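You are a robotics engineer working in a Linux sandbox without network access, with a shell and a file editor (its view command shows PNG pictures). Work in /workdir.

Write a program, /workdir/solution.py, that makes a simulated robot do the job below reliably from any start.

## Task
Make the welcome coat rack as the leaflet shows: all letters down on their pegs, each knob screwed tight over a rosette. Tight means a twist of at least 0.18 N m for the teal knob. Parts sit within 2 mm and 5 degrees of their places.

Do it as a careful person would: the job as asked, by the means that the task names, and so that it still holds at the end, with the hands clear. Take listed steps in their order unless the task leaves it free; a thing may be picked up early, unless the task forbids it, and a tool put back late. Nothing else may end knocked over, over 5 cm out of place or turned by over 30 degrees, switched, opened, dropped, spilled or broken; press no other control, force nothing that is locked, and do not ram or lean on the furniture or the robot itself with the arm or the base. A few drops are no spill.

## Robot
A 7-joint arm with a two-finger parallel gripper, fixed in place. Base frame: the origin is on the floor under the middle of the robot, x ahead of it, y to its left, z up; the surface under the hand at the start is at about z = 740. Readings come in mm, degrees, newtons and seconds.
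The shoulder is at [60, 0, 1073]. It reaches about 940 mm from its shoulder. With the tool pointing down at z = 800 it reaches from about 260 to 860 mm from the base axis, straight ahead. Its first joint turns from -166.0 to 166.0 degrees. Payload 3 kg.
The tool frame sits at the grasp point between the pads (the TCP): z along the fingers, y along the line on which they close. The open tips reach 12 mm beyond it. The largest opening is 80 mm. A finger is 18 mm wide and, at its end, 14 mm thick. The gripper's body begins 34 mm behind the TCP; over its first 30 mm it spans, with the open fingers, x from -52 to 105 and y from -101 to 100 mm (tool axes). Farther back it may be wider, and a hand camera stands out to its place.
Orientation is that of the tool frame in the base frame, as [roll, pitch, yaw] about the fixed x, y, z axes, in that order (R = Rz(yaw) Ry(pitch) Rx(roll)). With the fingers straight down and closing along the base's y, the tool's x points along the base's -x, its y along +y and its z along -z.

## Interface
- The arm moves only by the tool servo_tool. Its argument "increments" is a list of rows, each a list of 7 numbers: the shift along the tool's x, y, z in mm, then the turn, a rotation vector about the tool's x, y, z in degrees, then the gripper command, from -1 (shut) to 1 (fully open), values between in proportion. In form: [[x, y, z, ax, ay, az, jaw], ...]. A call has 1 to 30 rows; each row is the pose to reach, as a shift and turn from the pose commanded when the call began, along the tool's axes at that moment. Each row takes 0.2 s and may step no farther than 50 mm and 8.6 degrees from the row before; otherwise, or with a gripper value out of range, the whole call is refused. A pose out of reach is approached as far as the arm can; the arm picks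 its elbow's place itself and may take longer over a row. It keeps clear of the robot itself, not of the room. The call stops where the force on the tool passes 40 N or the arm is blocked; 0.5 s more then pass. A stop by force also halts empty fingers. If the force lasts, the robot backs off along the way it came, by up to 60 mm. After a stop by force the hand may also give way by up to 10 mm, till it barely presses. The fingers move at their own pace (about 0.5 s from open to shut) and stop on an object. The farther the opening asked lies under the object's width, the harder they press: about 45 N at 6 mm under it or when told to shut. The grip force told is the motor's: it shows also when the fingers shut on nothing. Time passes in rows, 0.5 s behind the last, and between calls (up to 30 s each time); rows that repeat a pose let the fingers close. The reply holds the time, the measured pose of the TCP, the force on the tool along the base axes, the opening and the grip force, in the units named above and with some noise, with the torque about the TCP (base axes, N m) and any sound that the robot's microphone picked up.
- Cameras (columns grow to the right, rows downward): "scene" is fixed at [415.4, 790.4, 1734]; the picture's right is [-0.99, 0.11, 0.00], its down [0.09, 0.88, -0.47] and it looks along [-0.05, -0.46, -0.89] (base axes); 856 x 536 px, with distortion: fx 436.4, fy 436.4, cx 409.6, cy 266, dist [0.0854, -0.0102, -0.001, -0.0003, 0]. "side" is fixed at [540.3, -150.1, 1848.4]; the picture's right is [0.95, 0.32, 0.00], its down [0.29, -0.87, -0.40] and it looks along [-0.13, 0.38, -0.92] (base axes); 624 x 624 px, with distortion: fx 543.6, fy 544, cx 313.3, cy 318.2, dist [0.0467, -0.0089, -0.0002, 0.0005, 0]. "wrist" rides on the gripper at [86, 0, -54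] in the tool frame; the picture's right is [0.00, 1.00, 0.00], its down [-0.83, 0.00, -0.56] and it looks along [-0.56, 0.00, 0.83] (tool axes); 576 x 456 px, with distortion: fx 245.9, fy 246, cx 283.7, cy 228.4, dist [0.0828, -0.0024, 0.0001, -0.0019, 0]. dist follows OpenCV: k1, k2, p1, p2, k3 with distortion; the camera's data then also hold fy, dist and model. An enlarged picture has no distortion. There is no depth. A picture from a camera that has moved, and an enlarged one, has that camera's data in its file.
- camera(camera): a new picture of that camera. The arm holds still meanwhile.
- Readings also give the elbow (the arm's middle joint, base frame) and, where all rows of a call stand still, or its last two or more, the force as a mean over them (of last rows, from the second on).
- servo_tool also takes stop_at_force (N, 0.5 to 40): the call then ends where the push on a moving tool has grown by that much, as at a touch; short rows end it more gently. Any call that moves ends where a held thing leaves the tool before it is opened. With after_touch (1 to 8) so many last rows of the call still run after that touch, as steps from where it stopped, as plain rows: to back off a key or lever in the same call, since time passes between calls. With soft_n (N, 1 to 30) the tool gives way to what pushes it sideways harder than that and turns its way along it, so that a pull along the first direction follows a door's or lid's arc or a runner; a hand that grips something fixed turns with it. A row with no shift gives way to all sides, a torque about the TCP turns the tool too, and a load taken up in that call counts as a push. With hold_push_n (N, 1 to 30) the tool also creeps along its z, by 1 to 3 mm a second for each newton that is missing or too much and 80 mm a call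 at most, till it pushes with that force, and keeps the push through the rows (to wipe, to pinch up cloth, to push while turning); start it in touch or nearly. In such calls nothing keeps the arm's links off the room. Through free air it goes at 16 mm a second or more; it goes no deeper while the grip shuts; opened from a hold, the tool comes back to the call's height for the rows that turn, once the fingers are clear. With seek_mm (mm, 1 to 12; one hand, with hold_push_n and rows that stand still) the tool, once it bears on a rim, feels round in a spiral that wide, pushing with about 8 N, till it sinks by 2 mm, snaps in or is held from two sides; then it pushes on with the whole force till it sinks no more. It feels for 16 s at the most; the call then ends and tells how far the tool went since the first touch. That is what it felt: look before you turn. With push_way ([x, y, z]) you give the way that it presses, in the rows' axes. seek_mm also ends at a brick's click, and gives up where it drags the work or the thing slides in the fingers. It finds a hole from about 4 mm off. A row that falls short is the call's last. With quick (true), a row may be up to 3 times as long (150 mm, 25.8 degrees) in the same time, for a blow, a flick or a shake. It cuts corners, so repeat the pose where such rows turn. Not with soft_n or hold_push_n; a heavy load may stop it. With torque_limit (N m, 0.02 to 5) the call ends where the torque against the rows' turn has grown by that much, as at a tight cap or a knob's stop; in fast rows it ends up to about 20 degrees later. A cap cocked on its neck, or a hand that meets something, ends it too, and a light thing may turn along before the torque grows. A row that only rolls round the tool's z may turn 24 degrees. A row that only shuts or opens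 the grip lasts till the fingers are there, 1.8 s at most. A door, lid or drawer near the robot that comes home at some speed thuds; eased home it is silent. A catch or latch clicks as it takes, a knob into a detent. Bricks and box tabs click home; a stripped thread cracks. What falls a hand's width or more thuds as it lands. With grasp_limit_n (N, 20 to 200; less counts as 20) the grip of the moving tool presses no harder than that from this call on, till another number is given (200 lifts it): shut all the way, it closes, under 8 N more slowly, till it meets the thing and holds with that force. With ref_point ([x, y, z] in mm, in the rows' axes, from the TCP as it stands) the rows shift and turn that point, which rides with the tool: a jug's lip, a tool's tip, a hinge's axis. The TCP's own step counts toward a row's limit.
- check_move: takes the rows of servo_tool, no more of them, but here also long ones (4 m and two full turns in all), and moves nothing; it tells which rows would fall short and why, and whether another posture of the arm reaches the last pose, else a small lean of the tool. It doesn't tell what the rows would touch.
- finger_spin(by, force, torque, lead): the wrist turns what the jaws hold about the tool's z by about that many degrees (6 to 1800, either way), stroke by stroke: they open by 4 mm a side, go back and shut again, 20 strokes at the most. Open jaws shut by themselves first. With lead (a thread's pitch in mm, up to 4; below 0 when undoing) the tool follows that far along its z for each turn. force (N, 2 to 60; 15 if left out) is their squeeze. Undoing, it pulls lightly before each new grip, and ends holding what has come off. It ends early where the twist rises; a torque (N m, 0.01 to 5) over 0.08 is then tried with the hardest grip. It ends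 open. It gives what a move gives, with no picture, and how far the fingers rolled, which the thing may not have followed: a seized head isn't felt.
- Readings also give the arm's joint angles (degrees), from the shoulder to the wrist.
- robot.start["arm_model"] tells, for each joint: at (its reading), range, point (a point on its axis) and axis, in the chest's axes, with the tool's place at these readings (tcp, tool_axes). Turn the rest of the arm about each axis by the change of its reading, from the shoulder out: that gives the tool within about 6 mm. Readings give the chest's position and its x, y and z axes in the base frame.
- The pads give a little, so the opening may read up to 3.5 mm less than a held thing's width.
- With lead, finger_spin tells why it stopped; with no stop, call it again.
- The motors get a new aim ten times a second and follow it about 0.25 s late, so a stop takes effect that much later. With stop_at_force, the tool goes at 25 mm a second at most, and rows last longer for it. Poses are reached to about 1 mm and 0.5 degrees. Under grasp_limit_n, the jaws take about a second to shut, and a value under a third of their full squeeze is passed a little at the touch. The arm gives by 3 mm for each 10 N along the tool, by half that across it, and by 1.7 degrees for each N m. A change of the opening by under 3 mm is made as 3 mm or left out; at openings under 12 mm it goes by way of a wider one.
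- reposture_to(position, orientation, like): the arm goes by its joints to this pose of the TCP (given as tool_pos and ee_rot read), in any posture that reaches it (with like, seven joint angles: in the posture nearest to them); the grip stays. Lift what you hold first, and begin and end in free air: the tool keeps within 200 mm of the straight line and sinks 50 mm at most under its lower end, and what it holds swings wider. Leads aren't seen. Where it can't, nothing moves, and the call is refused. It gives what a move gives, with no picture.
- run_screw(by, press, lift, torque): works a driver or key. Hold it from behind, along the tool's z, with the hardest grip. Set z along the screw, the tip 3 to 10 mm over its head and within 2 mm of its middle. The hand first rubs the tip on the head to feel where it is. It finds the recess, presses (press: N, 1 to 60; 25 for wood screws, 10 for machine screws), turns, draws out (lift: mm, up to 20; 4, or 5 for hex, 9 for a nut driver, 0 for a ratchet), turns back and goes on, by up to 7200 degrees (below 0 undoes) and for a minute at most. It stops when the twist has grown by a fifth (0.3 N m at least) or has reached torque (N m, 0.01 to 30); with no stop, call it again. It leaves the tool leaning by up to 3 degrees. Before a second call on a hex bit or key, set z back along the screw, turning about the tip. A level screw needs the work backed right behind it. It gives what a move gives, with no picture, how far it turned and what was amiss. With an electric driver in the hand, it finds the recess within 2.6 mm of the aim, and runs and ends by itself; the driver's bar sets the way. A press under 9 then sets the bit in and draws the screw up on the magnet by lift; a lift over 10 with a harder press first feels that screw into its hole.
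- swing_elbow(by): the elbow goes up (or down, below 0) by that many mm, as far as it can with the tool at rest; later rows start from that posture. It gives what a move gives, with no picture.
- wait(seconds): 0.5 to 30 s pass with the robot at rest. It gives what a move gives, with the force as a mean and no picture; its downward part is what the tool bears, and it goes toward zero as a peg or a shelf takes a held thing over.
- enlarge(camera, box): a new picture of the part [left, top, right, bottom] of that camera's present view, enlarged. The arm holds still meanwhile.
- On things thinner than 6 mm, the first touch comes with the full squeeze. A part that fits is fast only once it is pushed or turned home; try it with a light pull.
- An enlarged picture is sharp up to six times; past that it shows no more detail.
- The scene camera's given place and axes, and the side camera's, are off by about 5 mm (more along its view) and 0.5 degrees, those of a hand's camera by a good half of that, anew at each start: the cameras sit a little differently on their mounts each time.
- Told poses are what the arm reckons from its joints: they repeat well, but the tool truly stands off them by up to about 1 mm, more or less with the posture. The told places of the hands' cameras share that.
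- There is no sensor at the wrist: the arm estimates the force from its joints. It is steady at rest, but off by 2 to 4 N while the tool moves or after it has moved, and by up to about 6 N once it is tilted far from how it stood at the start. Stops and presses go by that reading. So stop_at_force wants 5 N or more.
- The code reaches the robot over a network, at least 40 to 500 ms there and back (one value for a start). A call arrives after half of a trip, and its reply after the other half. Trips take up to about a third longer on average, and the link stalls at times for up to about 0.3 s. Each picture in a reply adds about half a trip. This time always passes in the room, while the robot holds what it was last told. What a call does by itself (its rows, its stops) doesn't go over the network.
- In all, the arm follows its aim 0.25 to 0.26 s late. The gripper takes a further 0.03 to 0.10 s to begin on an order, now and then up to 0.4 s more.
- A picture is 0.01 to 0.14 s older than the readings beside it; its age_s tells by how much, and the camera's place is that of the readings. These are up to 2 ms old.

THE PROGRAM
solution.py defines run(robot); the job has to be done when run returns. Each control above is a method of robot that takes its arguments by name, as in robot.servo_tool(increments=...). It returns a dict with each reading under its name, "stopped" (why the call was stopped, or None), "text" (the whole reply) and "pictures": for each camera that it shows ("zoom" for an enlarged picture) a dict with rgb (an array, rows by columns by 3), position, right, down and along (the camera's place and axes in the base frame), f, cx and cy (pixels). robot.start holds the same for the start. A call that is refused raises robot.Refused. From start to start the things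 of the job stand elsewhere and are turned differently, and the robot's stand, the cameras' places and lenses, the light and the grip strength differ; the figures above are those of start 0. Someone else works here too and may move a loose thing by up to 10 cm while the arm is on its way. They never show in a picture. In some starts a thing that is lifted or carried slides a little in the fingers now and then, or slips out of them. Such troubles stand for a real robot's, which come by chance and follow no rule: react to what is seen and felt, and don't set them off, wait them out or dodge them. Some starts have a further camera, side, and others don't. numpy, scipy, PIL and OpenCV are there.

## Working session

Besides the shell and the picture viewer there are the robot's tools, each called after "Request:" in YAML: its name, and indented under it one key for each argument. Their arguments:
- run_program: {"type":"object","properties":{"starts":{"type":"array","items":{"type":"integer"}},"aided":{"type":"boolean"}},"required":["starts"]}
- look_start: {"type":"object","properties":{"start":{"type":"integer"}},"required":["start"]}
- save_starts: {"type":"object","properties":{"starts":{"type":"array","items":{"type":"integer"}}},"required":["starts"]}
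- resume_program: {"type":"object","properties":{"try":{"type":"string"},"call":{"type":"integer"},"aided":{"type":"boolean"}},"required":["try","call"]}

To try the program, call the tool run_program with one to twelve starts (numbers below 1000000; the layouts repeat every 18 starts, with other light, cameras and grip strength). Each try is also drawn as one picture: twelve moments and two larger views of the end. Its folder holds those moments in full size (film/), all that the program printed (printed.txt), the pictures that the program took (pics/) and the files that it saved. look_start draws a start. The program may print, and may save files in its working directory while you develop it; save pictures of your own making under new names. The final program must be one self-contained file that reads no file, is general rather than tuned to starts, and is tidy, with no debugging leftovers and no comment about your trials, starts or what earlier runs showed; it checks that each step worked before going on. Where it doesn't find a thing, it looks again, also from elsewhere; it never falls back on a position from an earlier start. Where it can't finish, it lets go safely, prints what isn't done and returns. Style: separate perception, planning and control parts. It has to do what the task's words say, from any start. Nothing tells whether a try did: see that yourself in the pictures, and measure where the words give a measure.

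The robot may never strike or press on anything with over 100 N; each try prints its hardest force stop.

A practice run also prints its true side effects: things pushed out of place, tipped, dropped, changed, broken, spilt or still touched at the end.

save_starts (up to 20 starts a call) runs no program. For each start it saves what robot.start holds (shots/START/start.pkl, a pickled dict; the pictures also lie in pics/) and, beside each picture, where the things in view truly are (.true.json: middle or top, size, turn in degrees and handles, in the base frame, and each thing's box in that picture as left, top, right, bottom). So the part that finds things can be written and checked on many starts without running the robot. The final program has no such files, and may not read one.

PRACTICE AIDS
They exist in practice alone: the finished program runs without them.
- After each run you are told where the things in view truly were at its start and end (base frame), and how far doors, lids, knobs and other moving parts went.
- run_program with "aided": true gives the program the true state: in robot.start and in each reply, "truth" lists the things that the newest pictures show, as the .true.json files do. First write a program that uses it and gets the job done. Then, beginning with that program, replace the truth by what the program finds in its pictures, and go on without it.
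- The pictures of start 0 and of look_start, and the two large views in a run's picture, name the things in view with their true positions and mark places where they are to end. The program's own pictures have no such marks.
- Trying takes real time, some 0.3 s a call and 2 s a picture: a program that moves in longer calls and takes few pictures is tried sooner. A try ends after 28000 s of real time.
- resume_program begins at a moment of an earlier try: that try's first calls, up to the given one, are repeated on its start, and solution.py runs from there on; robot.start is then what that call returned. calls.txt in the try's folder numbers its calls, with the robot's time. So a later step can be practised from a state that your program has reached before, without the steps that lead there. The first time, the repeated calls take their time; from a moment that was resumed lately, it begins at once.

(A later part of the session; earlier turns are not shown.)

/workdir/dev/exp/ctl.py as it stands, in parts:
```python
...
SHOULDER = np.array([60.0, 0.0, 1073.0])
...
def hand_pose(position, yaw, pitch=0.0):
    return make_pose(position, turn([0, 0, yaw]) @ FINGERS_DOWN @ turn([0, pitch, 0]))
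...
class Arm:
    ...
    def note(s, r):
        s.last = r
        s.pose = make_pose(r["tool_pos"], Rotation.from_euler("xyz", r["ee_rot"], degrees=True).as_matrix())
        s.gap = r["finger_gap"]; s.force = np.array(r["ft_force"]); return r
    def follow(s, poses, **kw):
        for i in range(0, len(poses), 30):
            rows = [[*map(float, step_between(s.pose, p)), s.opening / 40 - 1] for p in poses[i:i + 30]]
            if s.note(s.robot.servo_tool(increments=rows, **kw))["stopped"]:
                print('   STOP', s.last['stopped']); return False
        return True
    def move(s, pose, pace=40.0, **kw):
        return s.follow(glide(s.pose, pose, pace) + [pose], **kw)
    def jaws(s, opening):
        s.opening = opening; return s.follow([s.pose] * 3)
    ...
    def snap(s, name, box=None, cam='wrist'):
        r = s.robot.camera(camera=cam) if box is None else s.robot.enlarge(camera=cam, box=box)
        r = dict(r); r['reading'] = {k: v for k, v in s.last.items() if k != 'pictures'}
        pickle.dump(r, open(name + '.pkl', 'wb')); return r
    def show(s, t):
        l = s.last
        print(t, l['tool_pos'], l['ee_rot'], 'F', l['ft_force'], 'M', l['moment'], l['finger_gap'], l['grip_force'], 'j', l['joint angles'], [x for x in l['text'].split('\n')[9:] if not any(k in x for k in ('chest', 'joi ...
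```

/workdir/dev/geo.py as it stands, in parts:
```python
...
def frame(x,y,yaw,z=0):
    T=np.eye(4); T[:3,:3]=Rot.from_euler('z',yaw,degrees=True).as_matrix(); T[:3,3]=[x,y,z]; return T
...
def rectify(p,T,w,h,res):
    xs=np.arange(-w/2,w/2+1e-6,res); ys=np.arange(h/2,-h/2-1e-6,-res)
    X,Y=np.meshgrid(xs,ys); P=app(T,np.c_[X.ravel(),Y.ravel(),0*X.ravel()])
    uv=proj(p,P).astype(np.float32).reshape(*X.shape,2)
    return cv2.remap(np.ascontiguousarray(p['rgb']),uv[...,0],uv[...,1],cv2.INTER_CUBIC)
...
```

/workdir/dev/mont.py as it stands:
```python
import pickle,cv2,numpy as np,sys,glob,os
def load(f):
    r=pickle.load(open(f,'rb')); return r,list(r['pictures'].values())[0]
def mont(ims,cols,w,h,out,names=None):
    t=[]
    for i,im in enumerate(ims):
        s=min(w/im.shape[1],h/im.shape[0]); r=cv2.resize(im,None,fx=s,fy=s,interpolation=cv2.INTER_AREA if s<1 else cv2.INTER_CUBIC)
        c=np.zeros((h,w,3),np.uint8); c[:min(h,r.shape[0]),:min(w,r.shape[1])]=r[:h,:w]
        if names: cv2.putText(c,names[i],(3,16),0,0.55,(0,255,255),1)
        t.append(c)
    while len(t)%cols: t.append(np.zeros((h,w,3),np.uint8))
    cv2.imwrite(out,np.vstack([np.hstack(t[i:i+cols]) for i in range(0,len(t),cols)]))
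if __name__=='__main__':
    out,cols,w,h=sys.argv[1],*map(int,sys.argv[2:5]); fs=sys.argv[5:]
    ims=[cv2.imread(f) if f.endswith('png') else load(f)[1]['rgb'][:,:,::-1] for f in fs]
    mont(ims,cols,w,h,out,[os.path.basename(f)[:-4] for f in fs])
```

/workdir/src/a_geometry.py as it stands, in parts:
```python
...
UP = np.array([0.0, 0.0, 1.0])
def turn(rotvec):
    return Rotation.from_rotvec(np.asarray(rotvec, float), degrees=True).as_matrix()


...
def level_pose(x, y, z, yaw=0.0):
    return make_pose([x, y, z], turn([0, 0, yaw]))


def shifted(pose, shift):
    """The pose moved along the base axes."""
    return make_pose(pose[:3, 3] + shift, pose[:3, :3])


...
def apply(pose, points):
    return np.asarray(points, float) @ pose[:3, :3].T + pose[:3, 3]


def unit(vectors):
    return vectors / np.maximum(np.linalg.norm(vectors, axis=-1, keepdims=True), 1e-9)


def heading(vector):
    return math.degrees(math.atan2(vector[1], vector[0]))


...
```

View /tmp/m.png

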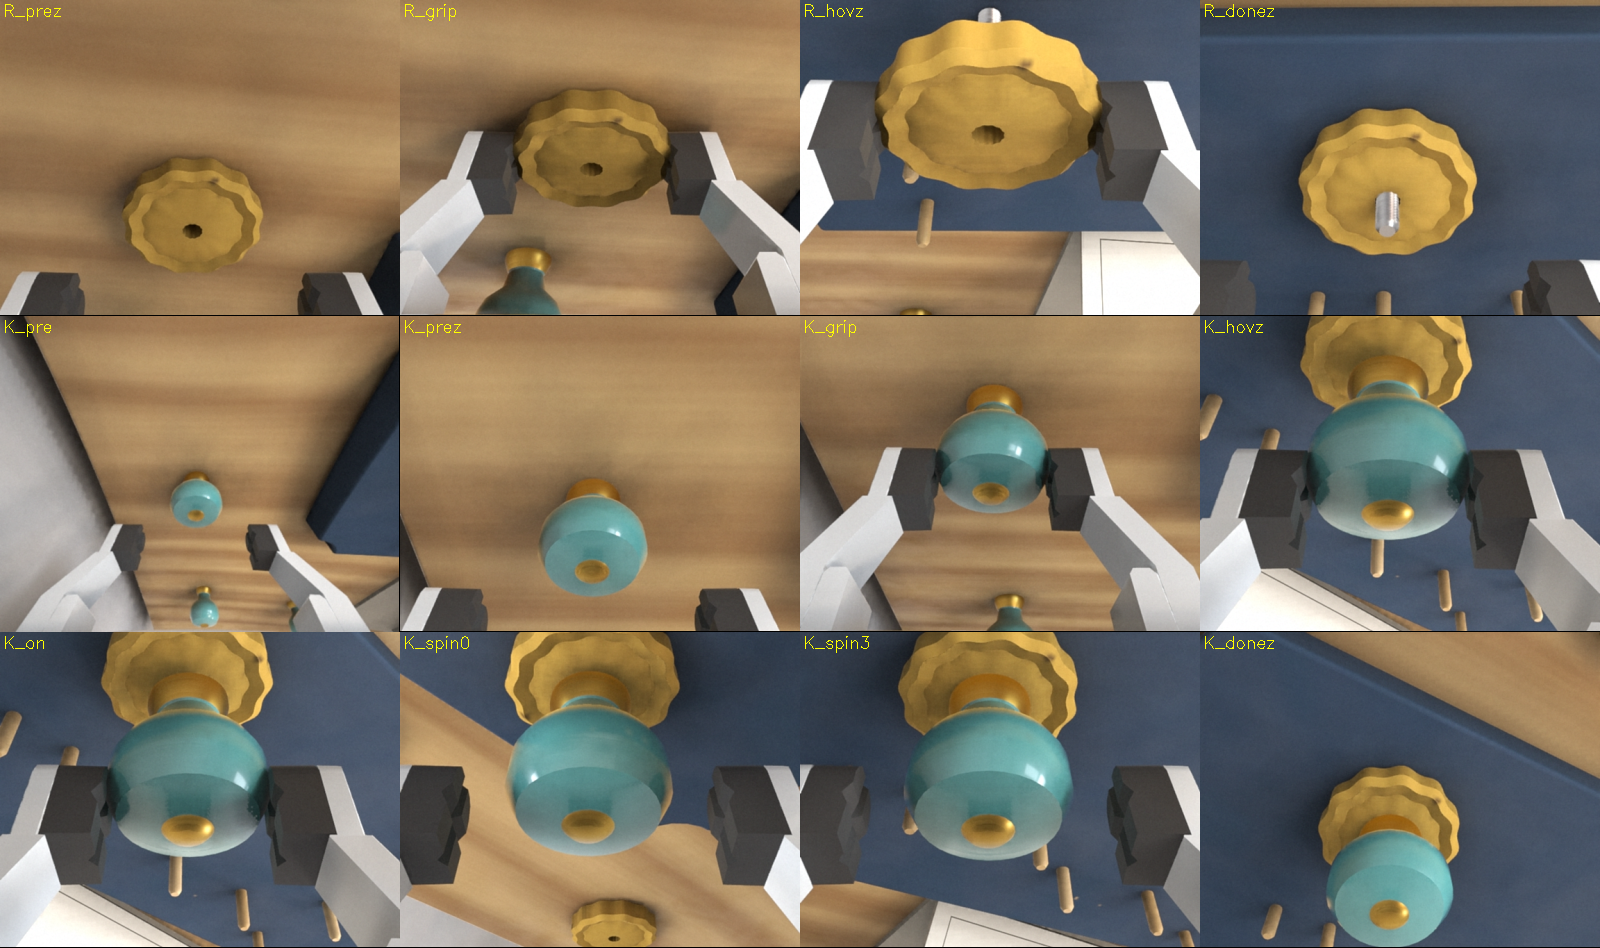

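```bash
cd /workdir/runs/006_start11 && python3 -c "
import sys; sys.path.insert(0,'/workdir/dev')
from geo import *
for n in ('R_done','K_pre','K_grip'):
    r,p=load(n+'.pkl'); print(n,r['reading']['text'].replace('\n',' | '))
r,p=load('K_pre.pkl')
im=rectify(p,frame(560,-250,0,740),400,400,0.6)
cv2.imwrite('/tmp/r.png',im[:,:,::-1])
"; ls film; python3 ../../dev/mont.py /tmp/m.png 2 800 600 /tmp/r.png film/$(ls film | sed -n 3p)
```

```text
R_done time: 43.2 | tool_pos: [496.8, -60.2, 809.8] | ee_rot: [179.6, -0.2, -179.3] | ft_force: [1.1, 0.0, -1.2] | moment: [-0.03, 0.07, 0.06] | finger_gap: 60.5 | grip_force: 0.0 | joint angles: [31.1, 18.4, -33.7, 146.4, 30.5, 21.1, -30.8] | elbow: [225.1, 45.9, 1351.0] | joints allow a turn about the tool's z of: [170.0, -240.0] | chest position: [0.2, -0.0, 1073.1] | chest axes: [[1.0, 0.0, 0.0], [0.0, 1.0, 0.0], [0.0, 0.0, 1.0]]
K_pre time: 52.3 | tool_pos: [558.9, -250.1, 800.1] | ee_rot: [-179.7, 0.2, -180.0] | ft_force: [0.9, 5.7, 2.7] | moment: [-0.42, -0.1, 0.23] | finger_gap: 60.5 | grip_force: 0.1 | joint angles: [7.7, 33.9, -32.2, 123.1, 34.2, 31.6, -49.9] | elbow: [298.1, -12.0, 1296.1] | joints allow a turn about the tool's z of: [190.0, -220.0] | chest position: [0.2, 0.1, 1073.1] | chest axes: [[1.0, 0.0, 0.0], [0.0, 1.0, -0.0001], [0.0, 0.0001, 1.0]] | stops so far: 1, the hardest at 40 N
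K_grip time: 55.8 | tool_pos: [558.0, -250.2, 778.1] | ee_rot: [-179.5, 0.2, 179.8] | ft_force: [-0.1, 1.4, 2.2] | mean force: [-0.21, 1.54, 1.64] | moment: [-0.1, 0.04, 0.01] | finger_gap: 34.5 | grip_force: 37.1 | joint angles: [6.0, 36.6, -29.9, 122.4, 36.2, 29.4, -51.1] | elbow: [308.9, -15.0, 1284.1] | joints allow a turn about the tool's z of: [190.0, -220.0] | chest position: [0.1, 0.1, 1073.1] | chest axes: [[1.0, 0.0, 0.0001], [0.0, 1.0, -0.0001], [-0.0001, 0.0001, 1.0]] | stops so far: 2, the hardest at 40 N
00_0s.png
01_11s.png
02_17s.png
03_28s.png
04_33s.png
05_43s.png
06_50s.png
07_61s.png
08_66s.png
09_161s.png
10_214s.png
11_239s.png
```

View /tmp/m.png

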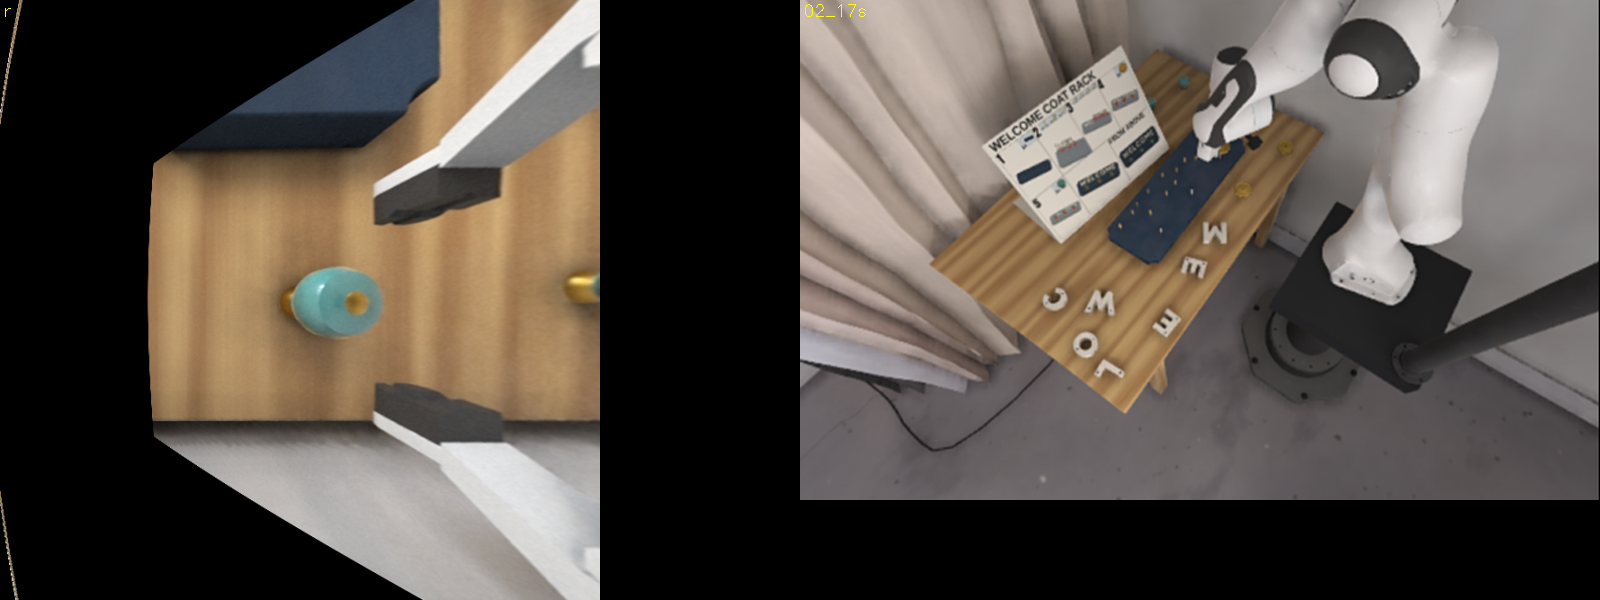

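```bash
cd /workdir && ls -l --time-style=full-iso solution.py runs/006_start11/{film.png,R_pre.pkl,K_done.pkl} | cut -c30-; cat > dev/exp/knob2.py <<'EOF'
def run(robot):
    a = Arm(robot)
    a.opening=54
    # centre on the knob, grip, and twist in small steps
    a.jaws(0); a.follow([a.pose]*4); a.show('grip')
    for sgn,n in ((1,8),(-1,14),(1,14)):
        for i in range(n):
            a.note(robot.servo_tool(increments=[[0,0,0,0,0,sgn*1.0,-1]]*3)); l=a.last
            print(sgn,i,l['ee_rot'][2],l['moment'][2],l['joint angles'][6],l['stopped'], l.get('sound'))
            if abs(l['moment'][2])>0.45: break
    a.jaws(54)
    for t in (0.25,0.25,0.35,0.5,0.7,1.0,1.5):
        a.note(robot.finger_spin(by=180,lead=1.0,torque=t)); a.show(f'torque {t}')
        r=a.snap(f't{t}')
        print([ (x['name'],x['centre'],x['yaw']) for x in r['truth'] if x['name'] in ('blue plank','teal knob')])
EOF
cat src/a_geometry.py dev/exp/ctl.py dev/exp/knob2.py > solution.py
```

```text
661 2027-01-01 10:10:38.732819592 +0000 runs/006_start11/K_done.pkl
196 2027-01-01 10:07:36.398135583 +0000 runs/006_start11/R_pre.pkl
107 1970-01-01 00:00:00.000000000 +0000 runs/006_start11/film.png
953 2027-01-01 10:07:18.874686521 +0000 solution.py
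```

Request:
resume_program:
  try: "006_start11"
  call: 60
  aided: true

```text
start 11: the program ran to its end; ended at 418 s after 40 calls; force stops 2, the hardest at 40 N; side effects: none; picture: runs/007_start11/film.png
truly, at the start (base frame, mm): blue plank middle [536.0, 85.0, 761.0], turned -89.0 degrees; wooden w letter middle [499.0, 466.0, 748.0], turned 29.0 degrees; wooden e letter middle [340.0, 417.0, 748.0], turned -3.0 degrees; wooden l letter middle [378.0, 584.0, 748.0], turned 95.0 degrees; wooden c letter middle [595.0, 524.0, 748.0], turned -20.0 degrees; wooden o letter middle [463.0, 565.0, 748.0], turned 69.0 degrees; wooden m letter middle [380.0, 146.0, 748.0], turned 35.0 degrees; wooden e letter middle [369.0, 260.0, 748.0], turned 109.0 degrees; gilt rosette middle [472.0, -226.0, 745.0], turned 80.0 degrees; gilt rosette middle [367.0, -211.0, 745.0], turned 154.0 degrees; gilt rosette middle [392.0, -16.0, 745.0], turned 128.0 degrees; teal knob middle [559.0, -250.0, 758.0], turned 136.0 degrees; teal knob middle [749.0, -240.0, 758.0], turned -52.0 degrees; teal knob middle [780.0, -107.0, 758.0], turned 55.0 degrees
truly, at the end (base frame, mm): blue plank middle [534.0, 87.0, 761.0], turned -90.0 degrees; wooden w letter middle [499.0, 466.0, 748.0], turned 29.0 degrees; wooden e letter middle [340.0, 417.0, 748.0], turned -3.0 degrees; wooden l letter middle [378.0, 584.0, 748.0], turned 95.0 degrees; wooden c letter middle [595.0, 524.0, 748.0], turned -20.0 degrees; wooden o letter middle [463.0, 565.0, 748.0], turned 69.0 degrees; wooden m letter middle [380.0, 146.0, 748.0], turned 35.0 degrees; wooden e letter middle [369.0, 260.0, 748.0], turned 109.0 degrees; gilt rosette middle [495.0, -59.0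, 767.0], turned 74.0 degrees; gilt rosette middle [367.0, -211.0, 745.0], turned 154.0 degrees; gilt rosette middle [392.0, -16.0, 745.0], turned 128.0 degrees; teal knob middle [495.0, -59.0, 790.0], turned 149.0 degrees; teal knob middle [749.0, -240.0, 758.0], turned -52.0 degrees; teal knob middle [780.0, -107.0, 758.0], turned 55.0 degrees; coat rack leaflet middle [763.0, 183.0, 873.0], turned -96.0 degrees
l knob', [496.0, -60.0, 790.0], 151.0), ('teal knob', [749.0, -240.0, 758.0], -52.0), ('teal knob', [780.0, -107.0, 758.0], 55.0)]
torque 0.25 [496.8, -60.3, 809.3] [180.0, 0.0, 156.4] F [-0.3, -0.2, -0.5] M [0.06, -0.07, 0.02] 53.6 0.0 j [6.5, 15.1, -12.4, 147.8, 10.6, 17.8, 8.0] ['fingers rolled: 21.0', 'strokes: 2', 'stopped: the twist at the wrist rose to the torque asked for']
[('blue plank', [534.0, 86.0, 761.0], -89.0), ('teal knob', [496.0, -60.0, 790.0], 151.0), ('teal knob', [749.0, -240.0, 758.0], -52.0), ('teal knob', [780.0, -107.0, 758.0], 55.0)]
torque 0.35 [495.7, -59.4, 809.6] [180.0, 0.0, 178.7] F [-0.1, -0.3, 0.0] M [0.16, 0.03, 0.02] 52.5 0.1 j [6.7, 14.8, -12.4, 148.1, 10.5, 17.6, -14.1] ['fingers rolled: 154.0', 'strokes: 5', 'stopped: the twist at the wrist rose to the torque asked for']
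[('blue plank', [534.0, 86.0, 761.0], -89.0), ('teal knob', [496.0, -59.0, 790.0], 150.0), ('teal knob', [749.0, -240.0, 758.0], -52.0), ('teal knob', [780.0, -107.0, 758.0], 55.0)]
torque 0.5 [494.5, -59.3, 809.5] [-179.8, 0.0, 178.6] F [-0.3, 0.5, -0.4] M [-0.15, -0.09, -0.12] 53.6 0.1 j [4.6, 14.6, -10.6, 148.4, 8.4, 17.4, -12.3] ['fingers rolled: 180.0', 'strokes: 3']
[('blue plank', [534.0, 86.0, 761.0], -89.0), ('teal knob', [496.0, -59.0, 790.0], 150.0), ('teal knob', [749.0, -240.0, 758.0], -52.0), ('teal knob', [780.0, -107.0, 758.0], 55.0)]
torque 0.7 [495.9, -58.7, 809.6] [-179.8, 0.2, 178.6] F [-1.0, -0.3, 0.4] M [-0.04, -0.16, -0.06] 53.6 0.1 j [3.2, 14.6, -9.4, 148.3, 7.3, 17.2, -11.4] ['fingers rolled: 180.0', 'strokes: 3']
[('blue plank', [534.0, 86.0, 761.0], -90.0), ('teal knob', [495.0, -59.0, 790.0], 149.0), ('teal knob', [749.0, -240.0, 758.0], -52.0), ('teal knob', [780.0, -107.0, 758.0], 55.0)]
torque 1.0 [494.2, -58.8, 809.5] [-179.6, -0.1, 178.7] F [-0.2, 0.2, 1.2] M [-0.03, -0.11, -0.03] 53.6 0.0 j [3.0, 14.5, -9.3, 148.5, 6.3, 17.3, -10.7] ['fingers rolled: 180.0', 'strokes: 3']
[('blue plank', [534.0, 86.0, 761.0], -90.0), ('teal knob', [495.0, -59.0, 790.0], 149.0), ('teal knob', [749.0, -240.0, 758.0], -52.0), ('teal knob', [780.0, -107.0, 758.0], 55.0)]
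torque 1.5 [493.7, -58.7, 809.0] [-179.7, -0.3, 178.7] F [-0.5, -0.3, 0.2] M [0.1, -0.13, 0.06] 53.6 0.0 j [3.9, 14.6, -10.0, 148.4, 7.2, 17.6, -11.3] ['fingers rolled: 180.0', 'strokes: 3']
[('blue plank', [534.0, 87.0, 761.0], -90.0), ('teal knob', [495.0, -59.0, 790.0], 149.0), ('teal knob', [749.0, -240.0, 758.0], -52.0), ('teal knob', [780.0, -107.0, 758.0], 55.0)]
```

```bash
cd /workdir; ls runs; cut -c1-330 runs/007*/printed.txt
```

```text
002_start6
003_start11
004_start17
005_start11
006_start11
007_start11
grip [496.4, -59.7, 809.2] [-179.9, -0.4, -153.8] F [-0.6, 1.5, -0.6] M [0.22, 0.09, 0.1] 34.2 36.5 j [-2.6, 14.7, -4.5, 147.9, 2.8, 17.8, -35.9] []
1 0 -154.3 0.35 -35.4 None None
1 1 -155.1 0.22 -34.6 None None
1 2 -156.2 0.46 -33.7 None None
-1 0 -156.0 0.09 -33.8 None None
-1 1 -155.2 -0.11 -34.6 None None
-1 2 -154.4 -0.31 -35.3 None None
-1 3 -153.3 -0.44 -36.3 None None
-1 4 -152.2 -0.45 -37.3 None None
-1 5 -151.3 -0.37 -38.1 None None
-1 6 -150.4 -0.38 -39.0 None None
-1 7 -149.6 -0.31 -39.8 None None
-1 8 -148.6 -0.25 -40.7 None None
-1 9 -147.5 -0.46 -41.7 None None
1 0 -147.7 0.07 -41.5 None None
1 1 -148.7 0.29 -40.5 None None
1 2 -149.6 0.2 -39.7 None None
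1 3 -150.4 0.33 -39.0 None None
1 4 -151.2 0.22 -38.2 None None
1 5 -152.1 0.44 -37.4 None None
1 6 -153.2 0.35 -36.4 None None
1 7 -154.3 0.19 -35.5 None None
1 8 -154.9 0.2 -34.8 None None
1 9 -155.9 0.48 -34.0 None None
torque 0.25 [497.3, -60.0, 809.1] [-180.0, -0.2, -179.8] F [-0.4, 0.2, 0.0] M [0.03, -0.12, -0.02] 53.6 0.1 j [1.9, 14.9, -8.4, 147.7, 7.0, 17.8, -13.1] ['fingers rolled: 21.0', 'strokes: 2', 'stopped: the twist at the wrist rose to the torque asked for']
[('blue plank', [535.0, 86.0, 761.0], -89.0), ('teal knob', [496.0, -60.0, 790.0], 151.0), ('teal knob', [749.0, -240.0, 758.0], -52.0), ('teal knob', [780.0, -107.0, 758.0], 55.0)]
torque 0.25 [496.8, -60.3, 809.3] [180.0, 0.0, 156.4] F [-0.3, -0.2, -0.5] M [0.06, -0.07, 0.02] 53.6 0.0 j [6.5, 15.1, -12.4, 147.8, 10.6, 17.8, 8.0] ['fingers rolled: 21.0', 'strokes: 2', 'stopped: the twist at the wrist rose to the torque asked for']
[('blue plank', [534.0, 86.0, 761.0], -89.0), ('teal knob', [496.0, -60.0, 790.0], 151.0), ('teal knob', [749.0, -240.0, 758.0], -52.0), ('teal knob', [780.0, -107.0, 758.0], 55.0)]
torque 0.35 [495.7, -59.4, 809.6] [180.0, 0.0, 178.7] F [-0.1, -0.3, 0.0] M [0.16, 0.03, 0.02] 52.5 0.1 j [6.7, 14.8, -12.4, 148.1, 10.5, 17.6, -14.1] ['fingers rolled: 154.0', 'strokes: 5', 'stopped: the twist at the wrist rose to the torque asked for']
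[('blue plank', [534.0, 86.0, 761.0], -89.0), ('teal knob', [496.0, -59.0, 790.0], 150.0), ('teal knob', [749.0, -240.0, 758.0], -52.0), ('teal knob', [780.0, -107.0, 758.0], 55.0)]
torque 0.5 [494.5, -59.3, 809.5] [-179.8, 0.0, 178.6] F [-0.3, 0.5, -0.4] M [-0.15, -0.09, -0.12] 53.6 0.1 j [4.6, 14.6, -10.6, 148.4, 8.4, 17.4, -12.3] ['fingers rolled: 180.0', 'strokes: 3']
[('blue plank', [534.0, 86.0, 761.0], -89.0), ('teal knob', [496.0, -59.0, 790.0], 150.0), ('teal knob', [749.0, -240.0, 758.0], -52.0), ('teal knob', [780.0, -107.0, 758.0], 55.0)]
torque 0.7 [495.9, -58.7, 809.6] [-179.8, 0.2, 178.6] F [-1.0, -0.3, 0.4] M [-0.04, -0.16, -0.06] 53.6 0.1 j [3.2, 14.6, -9.4, 148.3, 7.3, 17.2, -11.4] ['fingers rolled: 180.0', 'strokes: 3']
[('blue plank', [534.0, 86.0, 761.0], -90.0), ('teal knob', [495.0, -59.0, 790.0], 149.0), ('teal knob', [749.0, -240.0, 758.0], -52.0), ('teal knob', [780.0, -107.0, 758.0], 55.0)]
torque 1.0 [494.2, -58.8, 809.5] [-179.6, -0.1, 178.7] F [-0.2, 0.2, 1.2] M [-0.03, -0.11, -0.03] 53.6 0.0 j [3.0, 14.5, -9.3, 148.5, 6.3, 17.3, -10.7] ['fingers rolled: 180.0', 'strokes: 3']
[('blue plank', [534.0, 86.0, 761.0], -90.0), ('teal knob', [495.0, -59.0, 790.0], 149.0), ('teal knob', [749.0, -240.0, 758.0], -52.0), ('teal knob', [780.0, -107.0, 758.0], 55.0)]
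torque 1.5 [493.7, -58.7, 809.0] [-179.7, -0.3, 178.7] F [-0.5, -0.3, 0.2] M [0.1, -0.13, 0.06] 53.6 0.0 j [3.9, 14.6, -10.0, 148.4, 7.2, 17.6, -11.3] ['fingers rolled: 180.0', 'strokes: 3']
[('blue plank', [534.0, 87.0, 761.0], -90.0), ('teal knob', [495.0, -59.0, 790.0], 149.0), ('teal knob', [749.0, -240.0, 758.0], -52.0), ('teal knob', [780.0, -107.0, 758.0], 55.0)]
```

```bash
cd /workdir && cat > dev/exp/survey.py <<'EOF'
def wrist_reach(pose):
    z=pose[:3,2]; f=pose[:3,3]-207*z; out=f-SHOULDER; u=unit(out-(out@z)*z)
    return np.linalg.norm(f-88*u-SHOULDER)
def run(robot):
    a = Arm(robot)
    t=[x for x in robot.start['truth'] if x['name']=='blue plank'][0]
    PL=level_pose(*t['centre'][:2],0,t['yaw'])
    if PL[:3,1]@(PL[:3,3]-SHOULDER)<0: PL=PL@level_pose(0,0,0,180)
    pickle.dump(robot.start,open('start.pkl','wb'))
    a.move(shifted(a.pose,(1045-a.pose[2,3])*UP))
    k=0
    for x,y in ((-300,-120),(-300,70),(-20,50),(240,50),(240,-120),(-20,-130)):
        p=apply(PL,[x,y,1045])
        while True:
            az=heading(p-SHOULDER); H=hand_pose(p,az+180)
            if wrist_reach(H)<690: break
            p=p-10*turn([0,0,az])[:,0]
        a.move(H); a.show(f's{k}'); a.snap(f's{k}'); k+=1
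    py=heading(PL[:3,0])
    for k,(x,y,z,yaw,pitch) in enumerate(((0,-20,940,-90,10),(-60,-20,860,-90,0),(-110,-20,860,0,0),(110,-20,860,180,0),(0,-60,860,90,25))):
        a.move(hand_pose(apply(PL,[x,y,z]),py+yaw,pitch)); a.show(f'c{k}'); a.snap(f'c{k}')
EOF
cat src/a_geometry.py dev/exp/ctl.py dev/exp/survey.py > solution.py
```

```text
(no output)
```

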